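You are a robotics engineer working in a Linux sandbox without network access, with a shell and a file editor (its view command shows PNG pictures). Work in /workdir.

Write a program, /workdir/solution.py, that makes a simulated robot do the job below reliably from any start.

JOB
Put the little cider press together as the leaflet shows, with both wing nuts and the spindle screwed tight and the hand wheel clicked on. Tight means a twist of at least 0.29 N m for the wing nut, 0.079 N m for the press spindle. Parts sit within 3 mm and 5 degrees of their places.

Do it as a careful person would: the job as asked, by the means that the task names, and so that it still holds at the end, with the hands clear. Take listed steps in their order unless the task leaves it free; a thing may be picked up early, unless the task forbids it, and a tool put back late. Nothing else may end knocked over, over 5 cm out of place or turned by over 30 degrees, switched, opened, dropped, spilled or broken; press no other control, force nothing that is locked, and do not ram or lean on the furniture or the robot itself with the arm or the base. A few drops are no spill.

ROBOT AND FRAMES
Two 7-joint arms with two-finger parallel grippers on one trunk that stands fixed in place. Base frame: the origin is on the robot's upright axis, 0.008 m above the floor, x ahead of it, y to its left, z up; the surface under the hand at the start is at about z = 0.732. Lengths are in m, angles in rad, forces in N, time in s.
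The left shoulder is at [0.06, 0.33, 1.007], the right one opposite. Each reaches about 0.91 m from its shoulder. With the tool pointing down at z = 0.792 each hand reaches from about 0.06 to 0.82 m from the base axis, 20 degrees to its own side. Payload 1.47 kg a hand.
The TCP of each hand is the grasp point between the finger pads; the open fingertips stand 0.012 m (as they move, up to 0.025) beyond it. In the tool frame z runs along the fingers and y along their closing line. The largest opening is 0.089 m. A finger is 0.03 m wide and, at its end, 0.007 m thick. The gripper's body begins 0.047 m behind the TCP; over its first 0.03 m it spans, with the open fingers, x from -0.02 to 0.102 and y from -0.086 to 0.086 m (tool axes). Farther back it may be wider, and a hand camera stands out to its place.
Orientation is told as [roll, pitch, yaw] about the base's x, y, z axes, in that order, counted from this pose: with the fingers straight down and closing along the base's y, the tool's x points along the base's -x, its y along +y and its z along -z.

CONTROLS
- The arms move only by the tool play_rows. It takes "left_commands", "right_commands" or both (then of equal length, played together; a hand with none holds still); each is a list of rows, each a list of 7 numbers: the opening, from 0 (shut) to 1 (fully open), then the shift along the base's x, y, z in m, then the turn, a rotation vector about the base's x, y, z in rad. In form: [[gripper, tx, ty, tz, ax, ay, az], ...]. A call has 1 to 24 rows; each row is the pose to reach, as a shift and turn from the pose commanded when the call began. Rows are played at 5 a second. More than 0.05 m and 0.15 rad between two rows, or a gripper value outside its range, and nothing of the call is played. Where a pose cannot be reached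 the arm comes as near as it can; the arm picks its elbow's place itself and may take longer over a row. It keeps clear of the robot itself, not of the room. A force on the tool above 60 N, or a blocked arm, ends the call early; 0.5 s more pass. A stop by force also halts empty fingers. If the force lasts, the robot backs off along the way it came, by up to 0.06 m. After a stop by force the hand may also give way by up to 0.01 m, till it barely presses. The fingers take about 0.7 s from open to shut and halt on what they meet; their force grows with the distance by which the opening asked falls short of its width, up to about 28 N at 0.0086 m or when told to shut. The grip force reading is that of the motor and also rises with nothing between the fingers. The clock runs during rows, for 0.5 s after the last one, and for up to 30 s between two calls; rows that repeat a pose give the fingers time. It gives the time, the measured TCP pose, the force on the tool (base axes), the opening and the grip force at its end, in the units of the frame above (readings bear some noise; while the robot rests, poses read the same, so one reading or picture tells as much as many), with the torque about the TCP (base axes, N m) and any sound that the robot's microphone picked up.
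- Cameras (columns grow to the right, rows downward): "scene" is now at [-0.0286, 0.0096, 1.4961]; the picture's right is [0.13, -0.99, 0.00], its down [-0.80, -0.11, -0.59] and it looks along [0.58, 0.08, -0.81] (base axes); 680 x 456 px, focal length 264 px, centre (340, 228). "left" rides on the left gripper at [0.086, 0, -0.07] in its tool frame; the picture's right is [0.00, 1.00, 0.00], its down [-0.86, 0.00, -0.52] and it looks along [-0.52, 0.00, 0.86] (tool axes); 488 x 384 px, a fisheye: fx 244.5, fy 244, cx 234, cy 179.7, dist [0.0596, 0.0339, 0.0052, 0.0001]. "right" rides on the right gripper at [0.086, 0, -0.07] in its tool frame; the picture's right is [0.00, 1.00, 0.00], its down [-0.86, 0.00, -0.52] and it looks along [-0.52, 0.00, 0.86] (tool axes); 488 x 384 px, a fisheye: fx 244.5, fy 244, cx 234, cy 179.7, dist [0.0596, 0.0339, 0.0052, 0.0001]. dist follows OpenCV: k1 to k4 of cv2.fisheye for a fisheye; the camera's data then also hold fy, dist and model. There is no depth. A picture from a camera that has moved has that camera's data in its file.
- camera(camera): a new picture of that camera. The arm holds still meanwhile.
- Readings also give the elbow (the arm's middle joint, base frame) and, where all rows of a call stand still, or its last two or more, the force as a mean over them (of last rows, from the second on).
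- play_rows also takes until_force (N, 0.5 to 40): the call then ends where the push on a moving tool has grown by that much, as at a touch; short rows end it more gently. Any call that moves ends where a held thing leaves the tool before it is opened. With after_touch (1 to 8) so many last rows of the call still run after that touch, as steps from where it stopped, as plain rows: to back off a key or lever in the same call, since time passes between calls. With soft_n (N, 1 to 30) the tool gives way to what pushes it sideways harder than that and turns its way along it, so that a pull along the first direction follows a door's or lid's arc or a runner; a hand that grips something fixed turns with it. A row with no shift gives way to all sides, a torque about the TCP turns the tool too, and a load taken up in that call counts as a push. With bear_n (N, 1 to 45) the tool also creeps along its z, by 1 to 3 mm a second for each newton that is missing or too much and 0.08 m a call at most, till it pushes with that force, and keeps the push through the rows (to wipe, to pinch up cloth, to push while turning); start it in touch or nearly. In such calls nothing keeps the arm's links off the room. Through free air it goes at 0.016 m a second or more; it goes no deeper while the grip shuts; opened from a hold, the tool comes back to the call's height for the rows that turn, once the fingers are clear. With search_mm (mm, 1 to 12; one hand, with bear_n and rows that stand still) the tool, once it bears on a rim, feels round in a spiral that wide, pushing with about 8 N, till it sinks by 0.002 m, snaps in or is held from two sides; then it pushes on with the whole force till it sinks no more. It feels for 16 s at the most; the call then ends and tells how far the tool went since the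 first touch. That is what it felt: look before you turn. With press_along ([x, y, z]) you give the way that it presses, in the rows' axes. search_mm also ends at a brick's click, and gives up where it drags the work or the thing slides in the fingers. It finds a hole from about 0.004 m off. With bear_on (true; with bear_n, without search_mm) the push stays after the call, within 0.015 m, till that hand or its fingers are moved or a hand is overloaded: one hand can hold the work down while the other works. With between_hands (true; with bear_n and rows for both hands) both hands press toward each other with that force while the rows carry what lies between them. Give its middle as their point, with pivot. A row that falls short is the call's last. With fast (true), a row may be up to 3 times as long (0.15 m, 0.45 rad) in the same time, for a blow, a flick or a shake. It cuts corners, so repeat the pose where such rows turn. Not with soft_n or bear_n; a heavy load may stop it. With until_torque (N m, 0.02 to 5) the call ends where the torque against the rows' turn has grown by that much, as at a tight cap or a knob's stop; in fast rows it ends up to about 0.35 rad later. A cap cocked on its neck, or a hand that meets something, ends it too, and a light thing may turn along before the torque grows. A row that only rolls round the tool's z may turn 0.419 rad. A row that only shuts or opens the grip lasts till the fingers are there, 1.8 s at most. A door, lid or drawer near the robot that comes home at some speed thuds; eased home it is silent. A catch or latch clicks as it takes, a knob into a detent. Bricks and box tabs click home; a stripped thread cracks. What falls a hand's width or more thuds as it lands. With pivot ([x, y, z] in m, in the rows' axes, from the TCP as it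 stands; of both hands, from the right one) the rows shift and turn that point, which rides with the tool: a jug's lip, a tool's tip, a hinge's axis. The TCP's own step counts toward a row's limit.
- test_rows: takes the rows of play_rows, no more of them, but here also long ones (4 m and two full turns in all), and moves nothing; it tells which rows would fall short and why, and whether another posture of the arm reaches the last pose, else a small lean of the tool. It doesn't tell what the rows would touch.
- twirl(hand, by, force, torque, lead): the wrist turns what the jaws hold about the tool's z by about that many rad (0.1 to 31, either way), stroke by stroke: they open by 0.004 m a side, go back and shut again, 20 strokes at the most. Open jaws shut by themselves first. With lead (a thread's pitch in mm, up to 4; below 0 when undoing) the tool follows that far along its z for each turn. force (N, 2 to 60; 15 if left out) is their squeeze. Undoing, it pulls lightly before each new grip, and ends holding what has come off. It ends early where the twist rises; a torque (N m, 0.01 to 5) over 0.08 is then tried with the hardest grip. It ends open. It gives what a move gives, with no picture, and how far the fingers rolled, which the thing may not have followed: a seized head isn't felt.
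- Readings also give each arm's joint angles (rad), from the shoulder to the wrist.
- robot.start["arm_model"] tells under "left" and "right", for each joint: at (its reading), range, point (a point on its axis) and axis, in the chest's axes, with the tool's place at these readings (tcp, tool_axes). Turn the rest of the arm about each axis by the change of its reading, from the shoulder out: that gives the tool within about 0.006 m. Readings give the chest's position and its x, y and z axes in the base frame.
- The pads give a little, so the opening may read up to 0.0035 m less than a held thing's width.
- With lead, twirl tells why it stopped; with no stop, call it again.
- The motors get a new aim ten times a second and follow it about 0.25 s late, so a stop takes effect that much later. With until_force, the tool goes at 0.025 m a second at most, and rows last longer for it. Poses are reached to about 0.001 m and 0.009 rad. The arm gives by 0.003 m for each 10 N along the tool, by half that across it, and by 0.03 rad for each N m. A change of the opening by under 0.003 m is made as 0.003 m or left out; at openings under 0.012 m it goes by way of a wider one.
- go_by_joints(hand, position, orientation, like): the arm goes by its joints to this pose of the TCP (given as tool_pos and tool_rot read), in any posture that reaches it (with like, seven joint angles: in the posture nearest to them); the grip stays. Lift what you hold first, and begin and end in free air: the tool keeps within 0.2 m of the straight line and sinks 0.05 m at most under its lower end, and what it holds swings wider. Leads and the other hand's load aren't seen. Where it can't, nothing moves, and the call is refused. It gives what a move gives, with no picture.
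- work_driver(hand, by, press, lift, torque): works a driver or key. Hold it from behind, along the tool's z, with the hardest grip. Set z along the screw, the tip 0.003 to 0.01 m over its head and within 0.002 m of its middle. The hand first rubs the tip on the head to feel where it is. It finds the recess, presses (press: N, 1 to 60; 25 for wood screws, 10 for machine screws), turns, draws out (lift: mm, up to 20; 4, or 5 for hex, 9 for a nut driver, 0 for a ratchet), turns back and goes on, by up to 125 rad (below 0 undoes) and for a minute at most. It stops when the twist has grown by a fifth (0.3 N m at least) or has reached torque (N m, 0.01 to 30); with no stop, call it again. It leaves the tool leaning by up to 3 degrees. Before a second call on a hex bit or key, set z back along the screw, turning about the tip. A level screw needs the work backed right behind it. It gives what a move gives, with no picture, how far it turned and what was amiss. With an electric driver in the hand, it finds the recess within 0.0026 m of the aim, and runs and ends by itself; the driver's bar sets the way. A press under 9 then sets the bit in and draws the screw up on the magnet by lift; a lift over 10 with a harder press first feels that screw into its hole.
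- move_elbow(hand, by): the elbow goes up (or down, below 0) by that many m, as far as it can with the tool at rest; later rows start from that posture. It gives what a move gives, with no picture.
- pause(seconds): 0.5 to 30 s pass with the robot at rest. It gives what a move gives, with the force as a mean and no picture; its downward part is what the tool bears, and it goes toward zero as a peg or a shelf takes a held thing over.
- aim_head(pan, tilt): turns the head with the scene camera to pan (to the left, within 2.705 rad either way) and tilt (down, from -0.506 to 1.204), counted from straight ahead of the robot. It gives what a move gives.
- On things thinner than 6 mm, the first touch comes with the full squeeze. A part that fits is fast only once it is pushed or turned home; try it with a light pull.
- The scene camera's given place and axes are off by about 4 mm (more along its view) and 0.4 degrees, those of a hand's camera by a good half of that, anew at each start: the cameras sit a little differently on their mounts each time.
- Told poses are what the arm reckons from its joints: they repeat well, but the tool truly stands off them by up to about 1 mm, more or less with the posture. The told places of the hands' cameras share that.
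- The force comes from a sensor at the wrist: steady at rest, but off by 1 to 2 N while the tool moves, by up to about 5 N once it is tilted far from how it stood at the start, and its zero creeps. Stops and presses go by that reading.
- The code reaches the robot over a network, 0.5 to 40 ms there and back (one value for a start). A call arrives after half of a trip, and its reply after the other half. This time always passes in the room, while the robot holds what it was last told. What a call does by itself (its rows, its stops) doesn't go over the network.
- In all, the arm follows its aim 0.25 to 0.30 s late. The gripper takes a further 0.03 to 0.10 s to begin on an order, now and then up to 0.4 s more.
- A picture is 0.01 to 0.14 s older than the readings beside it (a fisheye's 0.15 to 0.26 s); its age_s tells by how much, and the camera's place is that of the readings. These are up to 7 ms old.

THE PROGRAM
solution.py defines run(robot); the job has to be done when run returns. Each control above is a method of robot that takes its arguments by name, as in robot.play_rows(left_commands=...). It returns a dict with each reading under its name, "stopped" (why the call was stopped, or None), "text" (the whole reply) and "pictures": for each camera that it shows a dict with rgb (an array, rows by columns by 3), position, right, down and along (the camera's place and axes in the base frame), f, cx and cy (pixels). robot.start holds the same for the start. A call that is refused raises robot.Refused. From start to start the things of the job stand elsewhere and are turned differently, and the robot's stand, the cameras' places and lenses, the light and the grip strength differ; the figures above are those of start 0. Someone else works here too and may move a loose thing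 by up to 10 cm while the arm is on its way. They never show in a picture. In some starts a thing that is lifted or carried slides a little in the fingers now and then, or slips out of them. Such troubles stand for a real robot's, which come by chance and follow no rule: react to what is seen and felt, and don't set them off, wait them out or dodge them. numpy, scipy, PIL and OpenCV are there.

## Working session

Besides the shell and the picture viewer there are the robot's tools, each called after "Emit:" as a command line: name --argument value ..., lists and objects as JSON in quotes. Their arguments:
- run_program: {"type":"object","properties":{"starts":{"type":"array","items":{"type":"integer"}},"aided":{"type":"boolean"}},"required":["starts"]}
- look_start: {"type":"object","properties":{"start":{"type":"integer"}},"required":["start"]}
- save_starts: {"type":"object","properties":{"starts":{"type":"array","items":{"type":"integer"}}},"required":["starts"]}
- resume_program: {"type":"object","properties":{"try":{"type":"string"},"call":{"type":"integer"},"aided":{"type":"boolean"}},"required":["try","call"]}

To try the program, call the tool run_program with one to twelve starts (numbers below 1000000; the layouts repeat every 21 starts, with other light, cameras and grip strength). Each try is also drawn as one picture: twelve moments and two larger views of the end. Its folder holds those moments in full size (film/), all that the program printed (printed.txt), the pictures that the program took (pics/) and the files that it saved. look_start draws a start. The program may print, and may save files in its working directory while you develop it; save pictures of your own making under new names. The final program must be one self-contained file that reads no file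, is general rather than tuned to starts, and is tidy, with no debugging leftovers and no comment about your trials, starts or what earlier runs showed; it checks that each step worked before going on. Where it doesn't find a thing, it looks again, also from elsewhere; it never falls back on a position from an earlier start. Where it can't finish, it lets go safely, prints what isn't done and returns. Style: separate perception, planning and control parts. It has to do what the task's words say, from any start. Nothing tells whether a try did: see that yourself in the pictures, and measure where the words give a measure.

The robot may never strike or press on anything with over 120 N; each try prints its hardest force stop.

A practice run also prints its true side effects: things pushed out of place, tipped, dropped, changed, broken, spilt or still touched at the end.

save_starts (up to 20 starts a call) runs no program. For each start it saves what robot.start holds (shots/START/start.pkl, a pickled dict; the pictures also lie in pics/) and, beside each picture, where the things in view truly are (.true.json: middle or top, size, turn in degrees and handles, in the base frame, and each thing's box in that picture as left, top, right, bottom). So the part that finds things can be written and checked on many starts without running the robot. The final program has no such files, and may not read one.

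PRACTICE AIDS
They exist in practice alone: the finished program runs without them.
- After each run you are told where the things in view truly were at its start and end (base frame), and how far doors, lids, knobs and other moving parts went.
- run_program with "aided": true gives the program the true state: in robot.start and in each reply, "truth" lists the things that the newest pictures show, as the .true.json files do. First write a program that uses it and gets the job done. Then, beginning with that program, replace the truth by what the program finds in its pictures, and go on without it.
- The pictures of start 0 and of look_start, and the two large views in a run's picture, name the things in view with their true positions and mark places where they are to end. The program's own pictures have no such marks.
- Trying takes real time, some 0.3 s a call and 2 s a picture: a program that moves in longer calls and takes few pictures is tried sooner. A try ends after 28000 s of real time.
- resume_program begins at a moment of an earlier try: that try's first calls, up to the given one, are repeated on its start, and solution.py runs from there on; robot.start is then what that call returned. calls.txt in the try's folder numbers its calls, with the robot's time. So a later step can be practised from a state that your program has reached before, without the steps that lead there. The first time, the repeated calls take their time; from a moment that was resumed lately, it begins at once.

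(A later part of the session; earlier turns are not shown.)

```bash
cd /workdir && cat src/00*.py src/10*.py src/20*.py src/30*.py src/35*.py 2>/dev/null
```

```text
"""Puts the little cider press together.

Sections: geometry, models of the parts, perception, planning, control, and the job itself.
Lengths are in m and angles in rad; a pose is a 4 x 4 matrix in the robot's base frame.
"""
import contextlib
import copy
import functools
import itertools
import math

import cv2
import numpy as np
from scipy import ndimage
from scipy.spatial.transform import Rotation

MM = 0.001
PI = math.pi
X, Y, Z = np.eye(3)


class Trouble(Exception):
    """A step did not work out; whoever catches it may try again."""


class Shortfall(Trouble):
    """The trouble that an arm does not get to where it should go."""


class Surprise(Trouble):
    """A trouble which suggests that things no longer stand as they were seen."""


# ======================================================================================
# Geometry
# ======================================================================================

def norm(v):
    return float(np.linalg.norm(v))


def unit(v):
    v = np.asarray(v, float)
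    return v / np.maximum(np.linalg.norm(v, axis=-1, keepdims=True), 1e-12)


def wrap(angle, period=2 * PI):
    return (angle + period / 2) % period - period / 2


def rotation(vector):
    """Matrix of a rotation vector."""
    angle = math.sqrt(vector[0] ** 2 + vector[1] ** 2 + vector[2] ** 2)
    if angle < 1e-12:
        return np.eye(3)
    x, y, z = vector[0] / angle, vector[1] / angle, vector[2] / angle
    cross = np.array([[0, -z, y], [z, 0, -x], [-y, x, 0]])
    return np.eye(3) + math.sin(angle) * cross + (1 - math.cos(angle)) * cross @ cross


def rotation_vector(matrix):
    return Rotation.from_matrix(matrix[:3, :3]).as_rotvec()


def pose(position=(0, 0, 0), axes=None):
    result = np.eye(4)
    result[:3, 3] = position
    if axes is not None:
        result[:3, :3] = axes
    return result


def rigid(frame):
    """The pose with its axes made exactly square again."""
    return pose(frame[:3, 3], Rotation.from_matrix(frame[:3, :3]).as_matrix())


def shift(x=0.0, y=0.0, z=0.0):
    return pose((x, y, z))


def turn(axis, angle):
    return pose(axes=rotation(np.asarray(axis) * angle))


def flat(position, yaw=0.0):
    """Level pose with the given heading."""
    return pose(position, rotation(Z * yaw))


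def inverse(frame):
    return pose(-frame[:3, :3].T @ frame[:3, 3], frame[:3, :3].T)


def carry(frame, points):
    return np.asarray(points) @ frame[:3, :3].T + frame[:3, 3]


def moved(frame, offset):
    return pose(frame[:3, 3] + offset, frame[:3, :3])


def raised(frame, height):
    return moved(frame, Z * height)


def nudged(frame, twist):
    """The pose shifted by twist[:3] and turned about its origin by twist[3:], in the outer axes."""
    return pose(frame[:3, 3] + twist[:3], rotation(twist[3:]) @ frame[:3, :3])


def difference(start, end):
    """The twist that nudges start onto end."""
    return np.concatenate([end[:3, 3] - start[:3, 3], rotation_vector(end[:3, :3] @ start[:3, :3].T)])


def level_change(start, end):
    """The level part of the motion from start to end, to be applied to what goes with it."""
    twist = difference(start, end) * (1, 1, 0, 0, 0, 1)
    return nudged(start, twist) @ inverse(start)


def heading(vector):
    return math.atan2(vector[1], vector[0])


def bearing(angle):
    return np.array([math.cos(angle), math.sin(angle), 0.0])


def angle_between(a, b):
    return math.acos(float(np.clip(unit(a) @ unit(b), -1, 1)))


def aligned(frame, direction):
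    """The pose turned about its origin the shortest way that lays its z along the direction."""
    axis = np.cross(frame[:3, 2], direction)
    axis = unit(axis) if norm(axis) > 1e-9 else frame[:3, 0]
    return nudged(frame, np.concatenate([np.zeros(3), axis * angle_between(frame[:3, 2], direction)]))


def tool_pose(position, yaw=0.0, lean=0.0):
    """Tool pointing down; a positive lean tips its body away from the side that bears the camera."""
    return pose(position, rotation(Z * yaw) @ rotation(Y * lean) @ np.diag([-1.0, 1.0, -1.0]))


class Shape:
    """A rigid thing: sample points on its edges and the convex solids that can hide them.

    A sample with a radius lies on the axis of a cylinder and stands for a point of its outline.
    """

    def __init__(self, spacing=2 * MM):
        self.spacing = spacing
        self.points = np.zeros((0, 3))
        self.tangents = np.zeros((0, 3))
        self.radii = np.zeros(0)
        self.solids = []
        self.hulls = []

    @property
    def middle(self):
        corners = np.vstack(self.hulls)
        return (corners.min(0) + corners.max(0)) / 2

    def _add(self, points, tangents, radius=0.0):
        self.points = np.vstack([self.points, points])
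        self.tangents = np.vstack([self.tangents, np.broadcast_to(tangents, points.shape)])
        self.radii = np.concatenate([self.radii, np.full(len(points), radius)])
        return self

    def line(self, start, end, radius=0.0, trim=0.8 * MM, count=None):
        start, end = np.asarray(start, float), np.asarray(end, float)
        along, length = unit(end - start), norm(end - start) - 2 * trim
        count = count or max(1, round(length / self.spacing))
        steps = trim + (np.arange(count) + 0.5) / count * length
        return self._add(start + steps[:, None] * along, along, radius)

    def loop(self, corners, z):
        corners = [(*corner, z) for corner in corners]
        for start, end in zip(corners, corners[1:] + corners[:1]):
            self.line(start, end)
        return self

    def circle(self, radius, z, x=0.0, y=0.0):
        count = max(10, round(2 * PI * radius / self.spacing))
        angles = (np.arange(count) + 0.5) * 2 * PI / count
        cos, sin, zero = np.cos(angles), np.sin(angles), np.zeros(count)
        return self._add(np.stack([x + radius * cos, y + radius * sin, zero + z], 1), np.stack([-sin, cos, zero], 1))

    def solid(self, corners, low, high):
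        """An upright prism over a convex, anticlockwise polygon; it hides but shows no edges."""
        corners = np.asarray(corners, float)
        sides = np.roll(corners, -1, 0) - corners
        normals = unit(np.stack([sides[:, 1], -sides[:, 0], 0 * sides[:, 0]], 1))
        offsets = np.sum(normals[:, :2] * corners, 1)
        self.solids.append((np.vstack([normals, Z, -Z]), np.concatenate([offsets, [high, -low]])))
        return self.bulk(corners, low, high)

    def bulk(self, corners, low, high):
        """An upright prism that only counts as an obstacle."""
        self.hulls.append(np.array([(x, y, z) for z in (low, high) for x, y in corners]))
        return self

    def prism(self, corners, low, high, foot=True):
        self.loop(corners, high)
        if foot:
            self.loop(corners, low)
        if high - low > 6 * MM:
            for corner in corners:
                self.line((*corner, low), (*corner, high))
        return self.solid(corners, low, high)

    def cylinder(self, radius, low, high, x=0.0, y=0.0, foot=True, top=True):
        for z in [low] * foot + [high] * top:
            self.circle(radius, z, x, y)
        for side in (-1, 1):
            self.line((x, y, low), (x, y, high), side * radius)
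        return self.solid(polygon(radius, 12 if radius < 0.02 else 20) + (x, y), low, high)

    def ring(self, inner, outer, low, high, hiding=False):
        """The wall of a tube, without edges."""
        inside, outside = polygon(inner, 24), polygon(outer, 24)
        for i in range(24):
            (self.solid if hiding else self.bulk)([inside[i - 1], outside[i - 1], outside[i], inside[i]], low, high)
        return self

    def tube(self, inner, outer, low, high):
        for side in (-1, 1):
            self.line((0, 0, low), (0, 0, high), side * outer)
        return self.circle(outer, low).circle(outer, high).circle(inner, high).ring(inner, outer, low, high, True)

    def join(self, other, frame=np.eye(4), edges=True):
        """Adds another shape at the given pose, with its edges or only as something that hides."""
        if edges:
            self.points = np.vstack([self.points, carry(frame, other.points)])
            self.tangents = np.vstack([self.tangents, other.tangents @ frame[:3, :3].T])
            self.radii = np.concatenate([self.radii, other.radii])
        for normals, offsets in other.solids:
            normals = normals @ frame[:3, :3].T
            self.solids.append((normals, offsets + normals @ frame[:3, 3]))
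        self.hulls += [carry(frame, hull) for hull in other.hulls]
        return self

    def amid(self, frame, surroundings):
        """This shape, standing at the given pose, with the surroundings as something that hides."""
        return Shape().join(self).join(surroundings, inverse(frame), edges=False)

    def seen_from(self, eye):
        """The sample points, those of the cylinders moved to where the eye sees their outline."""
        sight = eye - self.points
        sight -= self.tangents * np.sum(sight * self.tangents, 1, keepdims=True)
        ratio = np.abs(self.radii) / np.maximum(np.linalg.norm(sight, axis=1), np.abs(self.radii) + 1e-9)
        sight = unit(sight)
        sideways = np.cross(self.tangents, sight) * (self.radii * np.sqrt(1 - ratio ** 2))[:, None]
        return self.points + sideways + sight * (np.abs(self.radii) * ratio)[:, None]

    def hides(self, points, eye, margin=-0.2 * MM):
        """Tells for each point whether a solid, grown by the margin, stands between it and the eye."""
        hidden = np.zeros(len(points), bool)
        for normals, offsets in self.solids:
            room = offsets + margin - points @ normals.T
            rate = (eye - points) @ normals.T
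            rate = np.where(np.abs(rate) < 1e-12, 1e-12, rate)
            crossing = room / rate
            enters = np.where(rate < 0, crossing, 0).max(1)
            leaves = np.where(rate > 0, crossing, 1).min(1)
            hidden |= np.maximum(enters, 0) < np.minimum(leaves, 1)
        return hidden


def polygon(radius, corners, phase=0.0):
    angles = phase + np.arange(corners) * 2 * PI / corners
    return radius * np.stack([np.cos(angles), np.sin(angles)], 1)


def rectangle(length, width, x=0.0, y=0.0):
    return np.array([(-1, -1), (1, -1), (1, 1), (-1, 1)]) * (length / 2, width / 2) + (x, y)


# ======================================================================================
# Models of the hand and of the parts
# ======================================================================================

FULL_OPENING = 0.089


def fingertip(opening):
    """How far the fingertips stand beyond the TCP; they swing out on an arc as the hand shuts."""
    return -0.0303 + math.sqrt(0.055 ** 2 - (opening / 2 - 0.009) ** 2)


def hand_boxes(opening):
    """Boxes (low corner, high corner) in the tool frame that cover the hand; the pads come first."""
    half, tip = opening / 2, fingertip(opening)
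    knuckle = 0.056 + 0.72 * half
    finger = [((-0.015, half, tip - 0.044), (0.015, half + 0.007, tip)),
              ((-0.009, half + 0.007, tip - 0.044), (0.009, half + 0.014, tip - 0.009)),
              ((-0.014, half + 0.002, tip - 0.06), (0.014, half + 0.02, tip - 0.038)),
              ((-0.013, half + 0.006, tip - 0.08), (0.013, knuckle, tip - 0.052))]
    boxes = []
    for (x0, y0, z0), (x1, y1, z1) in finger:
        boxes += [((x0, y0, z0), (x1, y1, z1)), ((x0, -y1, z0), (x1, -y0, z1))]
    boxes += [((-0.022, -0.05, -0.062), (0.022, 0.05, -0.046)),
              ((-0.029, -0.053, -0.1), (0.029, 0.053, -0.062)),
              ((-0.04, -0.053, -0.18), (0.04, 0.053, -0.1)),
              ((-0.059, -0.018, -0.152), (-0.03, 0.018, -0.098)),
              ((-0.05, -0.05, -0.29), (0.05, 0.05, -0.18)),
              ((0.03, -0.008, -0.13), (0.085, 0.008, -0.085)),
              ((0.072, -0.014, -0.102), (0.111, 0.014, -0.062))]
    return np.array(boxes)


@functools.lru_cache(maxsize=64)
def hand_shape(opening):
    """The hand as something that hides a part of its own camera's picture."""
    shape = Shape()
    for low, high in hand_boxes(opening)[:10]:
        shape.solid(rectangle(*(high - low)[:2], *(high + low)[:2] / 2), low[2], high[2])
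    return shape


def finger_outline(opening):
    """The edges of the open fingers that their own camera sees against the table."""
    half, tip, shape = opening / 2, fingertip(opening), Shape(1.5 * MM)
    for side in (-1, 1):
        shape.line((0.015, side * (half + 0.0073), tip - 0.014), (0.015, side * (half + 0.0073), tip - 0.003))
        shape.line((0.015, side * (half + 0.002), tip - 0.0015), (0.015, side * (half + 0.0065), tip - 0.0015), count=4)
        shape.line((-0.011, side * (half + 0.00085), tip), (0.011, side * (half + 0.00085), tip))
        shape.line((-0.015, side * (half + 0.00036), tip - 0.032), (-0.015, side * (half + 0.00036), tip - 0.005))
    return shape


# The pan's origin is on the table under its middle, and its x runs through both posts.
PAN_RADIUS, SPOUT_REACH, PAN_FLOOR, RING_TOP = 0.125, 0.149, 0.030, 0.046
SLOT_RADIUS, POST_OFFSET, SHOULDER, POST_TOP = 0.066, 0.104, 0.182, 0.212
SLOTS = [turn(Z, PI / 12 + k * PI / 6) @ shift(SLOT_RADIUS, 0, PAN_FLOOR) for k in range(12)]


def pan_shape():
    shape, segment = Shape(7 * MM), Shape(4 * MM)
    segment.loop(rectangle(0.0099, 0.0261), 0.0154)
    for x in (-0.01, 0.01):
        segment.line((x, -0.013, 0.0154), (x, 0.013, 0.0154))
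    for slot in SLOTS:
        shape.join(segment, slot)
    shape.circle(PAN_RADIUS, 0.0447).circle(0.1203, 0.0447)
    shape.spacing = 4 * MM
    for x in (-POST_OFFSET, POST_OFFSET):
        shape.cylinder(0.0079, 0.06, SHOULDER, x, foot=False).solid(polygon(0.012, 8) + (x, 0), PAN_FLOOR, 0.06)
        shape.cylinder(0.004, SHOULDER + 0.002, POST_TOP - 0.004, x, foot=False, top=False)
        shape.bulk(polygon(0.004, 8) + (x, 0), SHOULDER, POST_TOP)
    shape.bulk(polygon(PAN_RADIUS, 24), 0, PAN_FLOOR).bulk(rectangle(0.012, 2 * SPOUT_REACH), 0, PAN_FLOOR)
    return shape.ring(0.056, 0.076, 0, RING_TOP).ring(0.12, PAN_RADIUS, 0, RING_TOP)


def nut_shape():
    """Origin in the middle of the underside, z along the thread, x through both wings."""
    wing = np.array([(8.7, 2.4), (17.0, 3.7), (23.2, 14.3), (22.2, 23.1), (13.8, 23.2), (8.3, 13.9)]) * MM
    shape = Shape(1.6 * MM).cylinder(0.009, 0, NUT_HUB)
    for angle in (0, PI):
        shape.join(Shape(1.6 * MM).prism(wing, -0.002, 0.002), turn(Z, angle) @ turn(X, PI / 2))
    return shape


def spindle_shape():
    """Origin under the collar, z toward the peg that takes the wheel."""
    shape = Shape(1.6 * MM).cylinder(COLLAR_RADIUS, 0, COLLAR_HEIGHT)
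    shape.cylinder(0.0044, COLLAR_HEIGHT, PEG_TOP, foot=False)
    return shape.cylinder(0.0047, -THREAD_LENGTH, 0, top=False)


def beam_shape():
    shape = Shape(4 * MM).prism(rectangle(0.24, BEAM_WIDTH), 0, BEAM_HEIGHT)
    shape.spacing = 2 * MM
    shape.circle(0.0063, BEAM_HEIGHT)
    return shape.circle(0.0048, BEAM_HEIGHT, -POST_OFFSET).circle(0.0048, BEAM_HEIGHT, POST_OFFSET)


def board_shape():
    """The wooden board with the block in which the spindle can stand; origin under the block's hole."""
    shape = Shape(5 * MM).prism(rectangle(0.15, 0.12, -0.045, -0.030), 0, BOARD_HEIGHT, foot=False)
    shape.spacing = 3 * MM
    return shape.prism(rectangle(0.05, 0.05), BOARD_HEIGHT, BLOCK_TOP).circle(0.0063, BLOCK_TOP)


def leaflet_shape():
    """The leaflet on its stand; origin under the middle of its lower edge, x toward its back."""
    half, depth, low, high = 0.2105, 0.151, 0.004, 0.266
    corners = [(0, -half, low), (0, half, low), (depth, half, high), (depth, -half, high)]
    shape = Shape(8 * MM)
    for start, end in zip(corners, corners[1:] + corners[:1]):
        shape.line(start, end)
    for share in np.arange(30) / 30:
        shape.bulk(rectangle(0.3, 2 * half, 0.15 + share * depth), 0, low + (share + 1 / 30) * (high - low))
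    return shape


STAVE_THICKNESS, STAVE_WIDTH, STAVE_LENGTH = 0.010, 0.026, 0.100
HOOP_RADIUS, HOOP_INSIDE, HOOP_HEIGHT = 0.0765, 0.062, 0.020
DISC_RADIUS, PLATE_HEIGHT, RAM_HEIGHT = 0.0536, 0.020, 0.118
BEAM_WIDTH, BEAM_HEIGHT = 0.030, 0.017
NUT_HUB, NUT_SPAN = 0.0124, 0.0464
COLLAR_RADIUS, COLLAR_HEIGHT, PEG_TOP, THREAD_LENGTH = 0.0143, 0.016, 0.030, 0.031
WHEEL_RADIUS, WHEEL_HEIGHT, WHEEL_HUB = 0.0275, 0.016, 0.0198
BOARD_HEIGHT, BLOCK_TOP = 0.0085, 0.046

PAN, NUT, SPINDLE, BEAM, BOARD = pan_shape(), nut_shape(), spindle_shape(), beam_shape(), board_shape()
LEAFLET = leaflet_shape()
RACK = Shape(5 * MM).prism(rectangle(0.252, 0.1), 0, 0.03)
POCKETS = [shift(0.042 * (column - 2.5), 0.028 * row, 0.01) for column in range(6) for row in (-1, 1)]
STAVE = Shape(3 * MM).prism(rectangle(STAVE_THICKNESS, STAVE_WIDTH), 0, STAVE_LENGTH)
FULL_RACK = functools.reduce(lambda shape, pocket: shape.join(STAVE, pocket), POCKETS, Shape().join(RACK))
HOOP = Shape(4 * MM).tube(HOOP_INSIDE, HOOP_RADIUS, 0, HOOP_HEIGHT)
PLATE = (Shape(4 * MM).circle(DISC_RADIUS, 0.005).solid(polygon(DISC_RADIUS, 16), 0, 0.005)
         .join(Shape().cylinder(0.008, 0.005, PLATE_HEIGHT)))
RAM = (Shape(3.5 * MM).cylinder(DISC_RADIUS, 0, 0.0184).cylinder(0.0194, 0.0184, 0.0237)
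       .cylinder(0.0125, 0.0237, RAM_HEIGHT, foot=False))
WHEEL = Shape().cylinder(WHEEL_RADIUS, 0, WHEEL_HEIGHT).circle(0.0215, WHEEL_HEIGHT).circle(0.012, WHEEL_HUB)


class Kind:
    """One sort of thing as it rests on a level surface.

    rest is its pose over that surface, and levels are the heights of the edges that mark it from
    above. These look the same after a turn by period (0 if it is round), and twins are the changes
    of pose that they hardly tell apart. A small part may also lie on the board or, with one of its
    slants, against it; its tint weighs red, green and blue so that it stands out against wood.
    """

    def __init__(self, name, shape, levels, period, rest=np.eye(4), tint=None, twins=(np.eye(4),), slants=(np.eye(4),)):
        self.name, self.shape, self.levels, self.period = name, shape, levels, period
        self.rest, self.tint, self.twins, self.slants = rest, tint, twins, slants


def turns(count, period=2 * PI):
    return [turn(Z, period * i / count) for i in range(count)]


LYING = turn(Y, PI / 2) @ turn(Z, PI / 2)
STEEL, BRASS = (-1.0, 0.0, 1.0), (-0.4, 1.4, -1.0)
KINDS = {kind.name: kind for kind in [
    Kind("pan", PAN, [RING_TOP], PI / 6, twins=turns(6, PI)),
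    Kind("leaflet", LEAFLET, [0.004], 2 * PI),
    Kind("rack", FULL_RACK, [0.03, 0.11], PI),
    Kind("board", BOARD, [BOARD_HEIGHT, BLOCK_TOP], 2 * PI),
    Kind("stave", STAVE, [0.11], PI, shift(z=0.01)),
    Kind("hoop", HOOP, [HOOP_HEIGHT], 0),
    Kind("ram", RAM, [0.02, RAM_HEIGHT], 0),
    Kind("plate", PLATE, [0.005, PLATE_HEIGHT], 0),
    Kind("beam", BEAM, [BEAM_HEIGHT], PI),
    Kind("wheel", WHEEL, [WHEEL_HEIGHT], 0, tint=STEEL),
    Kind("spindle", SPINDLE, [0.016], 2 * PI, shift(z=COLLAR_RADIUS) @ LYING, STEEL,
         [np.eye(4), shift(z=COLLAR_HEIGHT) @ turn(Y, PI)], [turn(X, pitch) for pitch in (-0.5, -0.25, 0, 0.25, 0.5)]),
    Kind("nut", NUT, [0.011], 2 * PI, shift(z=0.009) @ LYING, BRASS,
         slants=[turn(X, pitch) @ turn(Z, roll) for pitch in (-0.3, 0, 0.3, 0.55) for roll in (-0.3, 0, 0.3)])]}


PARTS = ("plate", "hoop", "ram", "beam", "nut", "spindle", "wheel")
BASKET = ("stave", "hoop", "ram")


class Thing:
    """A thing at a pose. It is doubtful until it has been seen from close by, and lost if it is not there."""

    def __init__(self, kind, frame, shape=None):
        self.kind, self.frame, self.shape = kind, frame, shape or kind.shape
        self.doubtful, self.lost = kind.name in PARTS, False
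        self.seat = None

    @property
    def name(self):
        return self.kind.name

    @property
    def position(self):
        return self.frame[:3, 3]

    @property
    def middle(self):
        return carry(self.frame, self.shape.middle)

    @property
    def tilt(self):
        return angle_between(self.frame[:3, 2], Z)


class Seat:
    """Where a part comes to rest on the pan, and in how many turns about its axis it may.

    The hand guides it in by depth; it then lets go, and the part sinks the last bit, its fall, alone.
    It may then stand at up to the given tilt. Faults are changes of pose by which it is apt to be off.
    """

    def __init__(self, name, frame, count, depth, fall=0.0, tilt=0.06, faults=()):
        self.name, self.frame, self.depth, self.fall, self.tilt, self.faults = name, frame, depth, fall, tilt, faults
        self.places = [raised(frame, fall) @ around for around in turns(count)]


class Thread:
    """How a part is screwed home.

    It has count grips all round, for fingertips at the height above the beam. The fingers clear it at
    the opening and drive it at the gap, where it trails them by the angle lag. A twist over onset shows
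    that it has run down; it is then turned on until it takes the full twist, and by spare steps more.
    """

    def __init__(self, count, height, opening, gap, lag, onset, twist, spare):
        self.count, self.height, self.opening, self.gap, self.lag = count, height, opening, gap, lag
        self.onset, self.twist, self.spare = onset, twist, spare


BEAM_TOP = SHOULDER + BEAM_HEIGHT
LEANING = [turn(Y, lean) for lean in (-0.08, -0.04, 0.04, 0.08)]
COCKED = [shift(z=0.008) @ turn(around[:3, 0], 0.1) for around in turns(6)]
PLATE_SEAT = Seat("plate", shift(z=PAN_FLOOR + MM), 8, 0.015, faults=COCKED)
STAVE_SEATS = [Seat("stave", SLOTS[k], 2, 0.016, tilt=0.125, faults=LEANING)
               for k in (0, 11, 5, 6, 1, 10, 4, 7, 2, 9, 3, 8)]
HOOP_SEAT = Seat("hoop", shift(z=0.112), 12, 0.008, fall=0.01, faults=COCKED)
RAM_SEAT = Seat("ram", shift(z=0.036), 12, 0.098)
BEAM_SEAT = Seat("beam", shift(z=SHOULDER), 2, POST_TOP - SHOULDER)
NUT_SEATS = [Seat("nut", shift(x, 0, POST_TOP - 0.006), 24, 0.006, tilt=0.125) for x in (-POST_OFFSET, POST_OFFSET)]
SPINDLE_SEAT = Seat("spindle", shift(z=BEAM_TOP + 0.009), 24, 0.022, tilt=0.125)
WHEEL_SEAT = Seat("wheel", shift(z=BEAM_TOP + COLLAR_HEIGHT), 12, 0.014)
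SEATS = [PLATE_SEAT, *STAVE_SEATS, HOOP_SEAT, RAM_SEAT, BEAM_SEAT, *NUT_SEATS, SPINDLE_SEAT, WHEEL_SEAT]
THREADS = {"nut": Thread(2, 0.0155, 0.07, 0.024, 0.52, 0.15, 0.38, 5),
           "spindle": Thread(24, 0.004, 0.05, 0.0, 0.0, 0.08, 0.15, 2)}
```

```bash
cd /workdir && cat src/40*.py src/45*.py src/50*.py
```

```text
# ======================================================================================
# Perception
# ======================================================================================

class View:
    """A picture with the camera that took it; tool and opening tell where the fingers were."""

    def __init__(self, picture, correction=np.eye(4), tool=None, opening=None):
        axes = np.array([picture["right"], picture["down"], picture["along"]], float).T
        self.frame = rigid(pose(picture["position"], axes)) @ correction
        self.focal = np.array([picture["f"], picture.get("fy", picture["f"])])
        self.centre = np.array([picture["cx"], picture["cy"]])
        self.fisheye = np.array(picture["dist"]) if picture.get("model") == "fisheye" else None
        self.tool, self.opening = tool, opening
        self.rgb = cv2.GaussianBlur(picture["rgb"].astype(np.float32), (0, 0), 0.5)

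    @property
    def eye(self):
        return self.frame[:3, 3]

    def project(self, points, frame=None):
        frame = self.frame if frame is None else frame
        local = (np.asarray(points) - frame[:3, 3]) @ frame[:3, :3]
        if self.fisheye is None:
            return local[..., :2] / np.maximum(local[..., 2:], 1e-3) * self.focal + self.centre
        radius = np.maximum(np.hypot(local[..., 0], local[..., 1]), 1e-12)
        scale = self._bend(np.arctan2(radius, local[..., 2])) / radius
        return local[..., :2] * scale[..., None] * self.focal + self.centre

    def _bend(self, angle):
        k, square = self.fisheye, angle * angle
        return angle * (1 + square * (k[0] + square * (k[1] + square * (k[2] + square * k[3]))))

    def with_camera(self, frame):
        other = copy.copy(self)
        other.frame = frame
        return other

    def shows(self, points, behind_hand=False):
        """Tells which points lie in the picture and are not behind the hand that bears the camera."""
        pixels = self.project(points)
        height, width = self.rgb.shape[:2]
        shown = np.all((pixels > 4) & (pixels < (width - 5, height - 5)), axis=-1)
        if self.tool is not None and not behind_hand:
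            to_tool = inverse(self.tool)
            shown &= ~hand_shape(self.opening).hides(carry(to_tool, points), carry(to_tool, self.eye), 1.2 * MM)
        return shown

    def merit(self, points):
        """From 0 to 1, how well the picture shows the points from above."""
        sight = self.eye - points
        steepness = np.clip(sight[..., 2] / np.linalg.norm(sight, axis=-1), 0, 1)
        return steepness ** 6 * self.shows(points.reshape(-1, 3)).reshape(steepness.shape)

    def sample(self, image, pixels):
        pixels = pixels.astype(np.float32)
        return cv2.remap(image, pixels[..., 0], pixels[..., 1], cv2.INTER_CUBIC, borderMode=cv2.BORDER_REPLICATE)

    def edges_near(self, points, tangents, reach):
        """Looks across each model edge, up to reach pixels far, for the likeliest edge in the picture.

        Returns the pixels found, the directions in which it looked and a weight from 0 to 1 for each.
        """
        if not len(points):
            return np.zeros((0, 2)), np.zeros((0, 2)), np.zeros(0)
        pixels = self.project(points)
        along = unit(self.project(points + tangents * 0.2 * MM) - pixels)
        across = np.stack([-along[:, 1], along[:, 0]], 1)
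        steps = np.arange(-reach - 1, reach + 1.01, 0.5)
        line = pixels[:, None] + steps[None, :, None] * across[:, None]
        rows = [self.sample(self.rgb, line + side * along[:, None]) for side in (-1.0, 0.0, 1.0)]
        profile = sum(rows) / 3
        light = np.sqrt(profile[:, 1:-1].mean(2) + 15) / 10
        slope = np.linalg.norm(profile[:, 2:] - profile[:, :-2], axis=2) / light
        drift = np.linalg.norm(rows[2] - rows[0], axis=2)[:, 1:-1] / 2 / light
        before, middle, after = slope[:, :-2], slope[:, 1:-1], slope[:, 2:]
        strength = np.maximum(middle - 1.2 * drift[:, 1:-1] - 1.0, 0) * (middle >= before) * (middle > after)
        merit = strength / (strength + 12) * np.exp(-(steps[2:-2] / reach) ** 2 * 1.5)
        index = np.arange(len(points)), merit.argmax(1)
        curve = np.minimum(before[index] - 2 * middle[index] + after[index], -1e-6)
        offset = steps[2:-2][index[1]] + 0.25 * np.clip((before[index] - after[index]) / curve, -1, 1)
        return pixels + offset[:, None] * across, across, strength[index] ** 2 / (strength[index] ** 2 + 16)


class Sighting:
    """The edges of one shape as they were found in one picture."""

    def __init__(self, view, shape, frame, camera, reach, own_hand=False):
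        eye = carry(inverse(frame), camera[:3, 3])
        points = shape.seen_from(eye)
        looking = view.with_camera(camera)
        shown = ~shape.hides(points, eye) & looking.shows(carry(frame, points), behind_hand=own_hand)
        self.view, self.points = view, points[shown]
        self.pixels, self.across, self.weights = looking.edges_near(
            carry(frame, self.points), shape.tangents[shown] @ frame[:3, :3].T, reach)

    def misses(self, frame, camera):
        return np.sum((self.pixels - self.view.project(carry(frame, self.points), camera)) * self.across, 1)


def adjust(views, shapes, arrange, spread, reaches, own_hand=()):
    """Finds the unknowns that lay the shapes' edges onto those in the pictures.

    arrange(unknowns) gives a (shape pose, camera pose) for each view. The unknowns start at zero and
    are expected to stay within their spread. Returns them with the share of the edges that were
    confirmed and the number of edge points in sight.
    """
    spread = np.asarray(spread, float)
    free = np.nonzero(spread > 0)[0]
    unknowns = np.zeros(len(spread))
    support, count = 0.0, 0
    for reach in reaches:
        sightings = [Sighting(view, shape, *places, reach, i in own_hand)
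                     for i, (view, shape, places) in enumerate(zip(views, shapes, arrange(unknowns)))]

        def misses(values):
            return np.concatenate([seen.misses(*places) for seen, places in zip(sightings, arrange(values))])

        errors, weights = misses(unknowns), np.concatenate([seen.weights for seen in sightings])
        count = len(errors)
        if count < 8:
            return unknowns, 0.0, count
        slopes = np.stack([(errors - misses(unknowns + 1e-5 * np.eye(len(spread))[i])) / 1e-5 for i in free], 1)
        step, stiffness = np.zeros(len(free)), 1 / spread[free] ** 2
        for tolerance in np.array([3, 2, 1.4, 1, 1]) * max(0.45, reach / 5):
            trust = 0.5 * weights / (1 + ((errors - slopes @ step) / tolerance) ** 2)
            step = np.linalg.solve(slopes.T @ (slopes * trust[:, None]) + np.diag(stiffness),
                                   slopes.T @ (trust * errors) - stiffness * unknowns[free])
        unknowns[free] += step
        support = float(np.mean(weights * np.exp(-((errors - slopes @ step) / 0.9) ** 2)))
    return unknowns, support, count


class Fit:
    """A pose found in pictures, with the share of the model's edges that the pictures confirm."""

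    def __init__(self, frame, support, count):
        self.frame, self.support, self.count = frame, support, count
        self.score = support


def fit_pose(views, shape, guess, spread, reaches=(6, 4, 3, 2, 1.5), about=None):
    """Refines a pose; spread says how far it may shift along and turn about a frame's axes, by default its own."""
    about = guess if about is None else about
    local = inverse(about) @ guess

    def arrange(twist):
        frame = about @ nudged(np.eye(4), twist) @ local
        return [(frame, view.frame) for view in views]

    if not views:
        return Fit(guess, 0.0, 0)
    twist, support, count = adjust(views, [shape] * len(views), arrange, spread, reaches)
    return Fit(rigid(arrange(twist)[0][0]), support, count)


def calibrate(views, pan=None):
    """Finds how a hand camera really sits, from pictures of the open fingers and, if given, of the pan."""
    def arrange(values):
        cameras = [view.frame @ nudged(np.eye(4), values[:6]) for view in views]
        places = [(view.tool, camera) for view, camera in zip(views, cameras)]
        if pan is not None:
            frame = nudged(pan, np.array([*values[6:9], 0, 0, values[9]]))
            places += [(moved(frame, slack), camera) for slack, camera in zip(values[10:].reshape(-1, 3), cameras)]
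        return places

    spread, shapes = [3 * MM] * 3 + [0.004] * 3, [finger_outline(view.opening) for view in views]
    if pan is not None:
        spread += [6 * MM] * 3 + [0.03] + [0.35 * MM] * 3 * len(views)
        shapes += [PAN] * len(views)
    values, support, _ = adjust(views * 2, shapes, arrange, spread, (12, 9, 6, 4, 3, 2, 1.5), range(len(views)))
    return nudged(np.eye(4), values[:6]), support


class Overview:
    """Top-down maps of what several pictures show at a given height, to search them for a thing."""

    STRIDE = 8

    def __init__(self, views, low, high, cell):
        self.views, self.corner, self.cell = views, np.array(low), cell
        self.blocks = np.ceil((np.array(high) - low) / (cell * self.STRIDE)).astype(int)
        self.size = self.blocks * self.STRIDE
        self.known = {}

    def _enlarged(self, coarse):
        return cv2.resize(coarse.astype(np.float32), tuple(self.size[::-1]), interpolation=cv2.INTER_LINEAR)

    def maps(self, height):
        """The edges (strength times cosine and sine of twice their normal's heading) and the colours."""
        if height not in self.known:
            cells = (np.indices(self.blocks).transpose(1, 2, 0) + 0.5) * self.STRIDE - 0.5
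            points = np.dstack([self.corner + cells * self.cell, np.full(self.blocks, height)])
            edges, weights = np.zeros((*self.size, 2), np.float32), np.zeros((*self.size, 1), np.float32)
            colours = np.zeros((*self.size, 3), np.float32)
            for view in self.views:
                weight = view.merit(points)
                weight *= ndimage.binary_erosion(weight > 0, border_value=1)
                if weight.max() < 0.02:
                    continue
                image = view.sample(np.log(view.rgb + 10), self._enlarged(view.project(points)))
                image, weight = cv2.GaussianBlur(image, (0, 0), 0.7), self._enlarged(weight)[..., None]
                dx, dy = (cv2.Sobel(image, cv2.CV_32F, *order) for order in ((0, 1), (1, 0)))
                slope = cv2.merge([cv2.transform(part, np.ones((1, 3))) for part in (dx * dx - dy * dy, 2 * dx * dy)])
                strength = cv2.magnitude(*cv2.split(slope))[..., None]
                grain = np.median(strength[weight > weight.max() / 4])
                edges += slope * weight / (strength + 12 * grain + 0.1)
                colours += image * weight
                weights += weight
            usual = colours.sum((0, 1)) / (weights.sum() + 1e-6)
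            self.known[height] = edges / (weights + 0.02), (colours + 0.002 * usual) / (weights + 0.002)
        return self.known[height]

    def _edge_scores(self, kind, floor, yaw):
        points, normals, levels = outline_from_above(kind)
        cells = np.round(points @ rotation(Z * yaw)[:2, :2].T / self.cell).astype(int)
        half, scores = np.abs(cells).max(), 0
        for (index, level), (part, wave) in itertools.product(enumerate(kind.levels), enumerate((np.cos, np.sin))):
            kernel = np.zeros((2 * half + 1, 2 * half + 1), np.float32)
            np.add.at(kernel, tuple(cells[levels == index].T + half), wave(2 * (normals[levels == index] + yaw)))
            edges = self.maps(round(floor + level, 4))[0][..., part]
            scores = scores + cv2.filter2D(edges, -1, kernel / len(points), borderType=cv2.BORDER_CONSTANT)
        return scores

    def _tint_scores(self, kind, floor, yaw):
        half, border = int(0.042 / self.cell), 2 * round(5 * MM / self.cell) + 1
        inside = np.zeros((2 * half + 1, 2 * half + 1), np.float32)
        for hull in kind.shape.hulls:
            cells = np.round((carry(turn(Z, yaw) @ kind.rest, hull)[:, 1::-1] / self.cell + half) * 16)
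            cv2.fillConvexPoly(inside, cv2.convexHull(cells.astype(np.int32)), 1.0, shift=4)
        around = cv2.dilate(inside, cv2.getStructuringElement(cv2.MORPH_ELLIPSE, (border, border))) - inside
        tint = self.maps(round(floor + kind.levels[0], 4))[1] @ np.float32(kind.tint)
        within, without = (cv2.filter2D(tint, -1, mask / mask.sum()) for mask in (inside, around))
        scatter = sum(cv2.filter2D(tint * tint, -1, mask / mask.sum()) for mask in (inside, around))
        contrast = within - without
        return contrast / np.sqrt(contrast ** 2 + 2 * np.maximum(scatter - within ** 2 - without ** 2, 0) + 0.03)

    def spots(self, kind, floor):
        """The likeliest poses of a thing that rests at the given height, with scores up to 1, best first."""
        radius = np.linalg.norm(outline_from_above(kind)[0], axis=1).max()
        best, yaws = np.full(self.size, -1.0, np.float32), np.zeros(self.size, np.float32)
        for yaw in np.linspace(0, kind.period, max(1, round(kind.period * radius / (4.5 * MM))), endpoint=False):
            scores = self._edge_scores(kind, floor, yaw)
            if kind.tint:
                scores = 0.4 * scores + 0.6 * self._tint_scores(kind, floor, yaw)
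            yaws[scores > best] = yaw
            best = np.maximum(best, scores)
        peaks = np.argwhere(best == cv2.dilate(best, np.ones((2 * round(0.016 / self.cell) + 1,) * 2)))
        peaks = peaks[np.argsort(-best[tuple(peaks.T)])[:60]]
        return [(float(best[tuple(peak)]), flat((*(self.corner + peak * self.cell), floor), yaws[tuple(peak)]) @ kind.rest)
                for peak in peaks]


@functools.lru_cache(maxsize=None)
def outline_from_above(kind):
    """The level edges that show from above: their places, the headings of their normals, and their levels."""
    eye = carry(inverse(kind.rest), 3 * Z)
    points = kind.shape.seen_from(eye)
    shown = ~kind.shape.hides(points, eye, -0.05 * MM)
    points, tangents = carry(kind.rest, points), kind.shape.tangents @ kind.rest[:3, :3].T
    gaps = np.abs(points[:, 2:] - np.array(kind.levels))
    shown &= (np.abs(tangents[:, 2]) < 0.75) & (gaps.min(1) < 12 * MM)
    return points[shown, :2], np.arctan2(tangents[shown, 0], -tangents[shown, 1]), gaps[shown].argmin(1)


def best_views(views, point, count=3):
    merits = [float(view.merit(point[None])[0]) for view in views]
    return [views[i] for i in np.argsort(merits)[::-1][:count] if merits[i] > max(merits) / 8]


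def fit_resting(views, kind, guess, slack=5 * MM, reaches=(5, 4, 3, 2, 1.5), shape=None):
    """Refines the pose of a thing at rest; a small part may also be propped up."""
    radius = np.linalg.norm(outline_from_above(kind)[0], axis=1).max()
    lift, tilt = (0.7 * slack, 25 * slack) if kind.tint else (0.5 * MM, 0)
    spread = [slack, slack, lift, tilt, tilt, slack / radius if kind.period else 0]
    return fit_pose(views, shape or kind.shape, guess, spread, reaches, pose(guess[:3, 3]))


def best_of(fits):
    return max(fits, key=lambda fit: fit.support)


def fit_closely(views, kind, guess, floor, surroundings):
    """Fits a thing in close pictures, trying the ways in which a small part may be propped up."""
    for _ in range(2):
        guesses = [guess]
        if kind.tint:
            level = flat((*guess[:2, 3], floor), heading((guess @ inverse(kind.rest))[:3, 0])) @ kind.rest
            guesses += [raised(level @ twin @ slant, lift)
                        for twin in kind.twins for slant in kind.slants for lift in (0, BOARD_HEIGHT)]
        rough = [fit_resting(views, kind, frame, reaches=(9, 6, 4, 3)) for frame in guesses]
        rough.sort(key=lambda fit: -fit.support)
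        best = best_of(fit_resting(views, kind, fit.frame, 3 * MM, (3, 2, 2, 1.5)) for fit in rough[:4])
        guess, change = best.frame, norm(best.frame[:2, 3] - guess[:2, 3])
        if change < 3 * MM and best.support > 0.45:
            break
    return fit_resting(views, kind, guess, 2 * MM, (2, 1.5), kind.shape.amid(guess, surroundings))


def search(overview, kind, floor, vacant=lambda point: True, count=1):
    """Finds things of a kind at places that are vacant; returns their fits, the most convincing first."""
    found = []
    spots = (spot for spot in overview.spots(kind, floor) if vacant(carry(spot[1], kind.shape.middle)))
    for score, guess in itertools.islice(spots, 2 + count):
        views = best_views(overview.views, guess[:3, 3])
        fit = best_of(fit_resting(views, kind, guess @ twin) for twin in kind.twins)
        fit.score = score + fit.support
        found.append(fit)
    return sorted(found, key=lambda fit: -fit.score)


def find_pan(overview):
    """Finds the bare pan, and with it the height of the table."""
    kind = KINDS["pan"]
    floor = max((0.726, 0.734, 0.742, 0.75, 0.758), key=lambda height: overview.spots(kind, height)[0][0])
    guess = search(overview, kind, floor)[0].frame
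    return fit_pose(best_views(overview.views, guess[:3, 3], 4), PAN, guess, [3 * MM, 3 * MM, 5 * MM, 0, 0, 0.02])


def find_leaflet(overview, pan):
    """Finds the leaflet behind the pan by its lower edge, where white paper rises from the darker table."""
    floor, near = pan[2, 3], round((pan[0, 3] - overview.corner[0]) / overview.cell)
    blue, half = overview.maps(round(floor + 0.004, 4))[1][..., 2], round(0.26 / overview.cell)
    cells = (np.indices((2 * half + 1, 2 * half + 1)).transpose(1, 2, 0) - half) * overview.cell
    spots = []
    for yaw in np.arange(-0.5, 0.51, 0.025):
        ahead, aside = np.moveaxis(cells @ rotation(Z * yaw)[:2, :2], 2, 0)
        paper = (ahead > 0) & (ahead < 0.012) & (np.abs(aside) < 0.21)
        table = (np.abs(ahead) < 0.012) & (np.abs(aside) < 0.25) & ~paper
        scores = cv2.filter2D(blue, -1, paper / paper.sum() - table / table.sum())
        scores[:near] = 0
        peak = np.array(np.unravel_index(scores.argmax(), scores.shape))
        spots.append((scores.max(), flat((*(overview.corner + peak * overview.cell), floor), yaw)))
    return max(spots, key=lambda spot: spot[0])[1]


def fit_held(view, shape, hold, slack=2 * MM):
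    """Finds how a part sits between the pads; the fit's frame is its pose in the tool's axes."""
    pads = view.tool @ shift(z=fingertip(view.opening) - 0.01)
    spread = [slack, 0.3 * MM, slack, 0.004, 20 * slack, 5 * slack]
    fit = fit_pose([view], shape, view.tool @ hold, spread, (8, 6, 4, 3, 2, 1.5), pads)
    fit.frame = inverse(view.tool) @ fit.frame
    return fit


def fit_press(views, shape, guess):
    spread = [2 * MM, 2 * MM, 0.7 * MM, 0, 0, 0.02]
    return best_of(fit_pose(views, shape, guess, spread, (*first, 4, 3, 2, 1.5)) for first in ((), (12, 9, 6)))


def fit_seated(views, shape, guess, surroundings, faults=()):
    """Finds how a part stands on the pan: about as guessed, unless one of the faulty poses fits clearly better."""
    spread = [MM, MM, 2 * MM, 0.015, 0.015, 0.03]
    fits = [fit_pose(views, shape.amid(frame, surroundings), frame, spread, (5, 4, 3, 2, 1.5))
            for frame in (guess, *faults)]
    return max(fits, key=lambda fit: fit.support + 0.04 * (fit is fits[0]))


def fit_screw(views, shape, home):
    """Finds how a nut or the spindle stands over its home on the beam, however far it is screwed down."""
    return best_of(fit_seated(views, shape, raised(home, height) @ around, Shape())
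                   for height in (0, 4 * MM, 8 * MM) for around in turns(16 if shape is NUT else 1, PI))


def is_seated(fit, home, tilt):
    miss = fit.frame[:3, 3] - home[:3, 3]
    return (fit.support > 0.3 and norm(miss[:2]) < 4.5 * MM and abs(miss[2]) < 3.5 * MM
            and angle_between(fit.frame[:3, 2], Z) < tilt)


def find_press(overview, shape, last):
    """Finds the pan again with what is mounted on it, taking it to have turned by less than a right angle."""
    guesses = [last]
    for _, spot in overview.spots(KINDS["pan"], last[2, 3])[:2]:
        swing = [wrap(heading((spot @ twin)[:3, 0]) - heading(last[:3, 0]), PI) for twin in KINDS["pan"].twins]
        guesses += [pose(spot[:3, 3], (last @ turn(Z, angle))[:3, :3]) for angle in swing]
    spread = [5 * MM, 5 * MM, 0.5 * MM, 0, 0, 0.05]
    return best_of(fit_pose(best_views(overview.views, guess[:3, 3]), shape, guess, spread) for guess in guesses)
```

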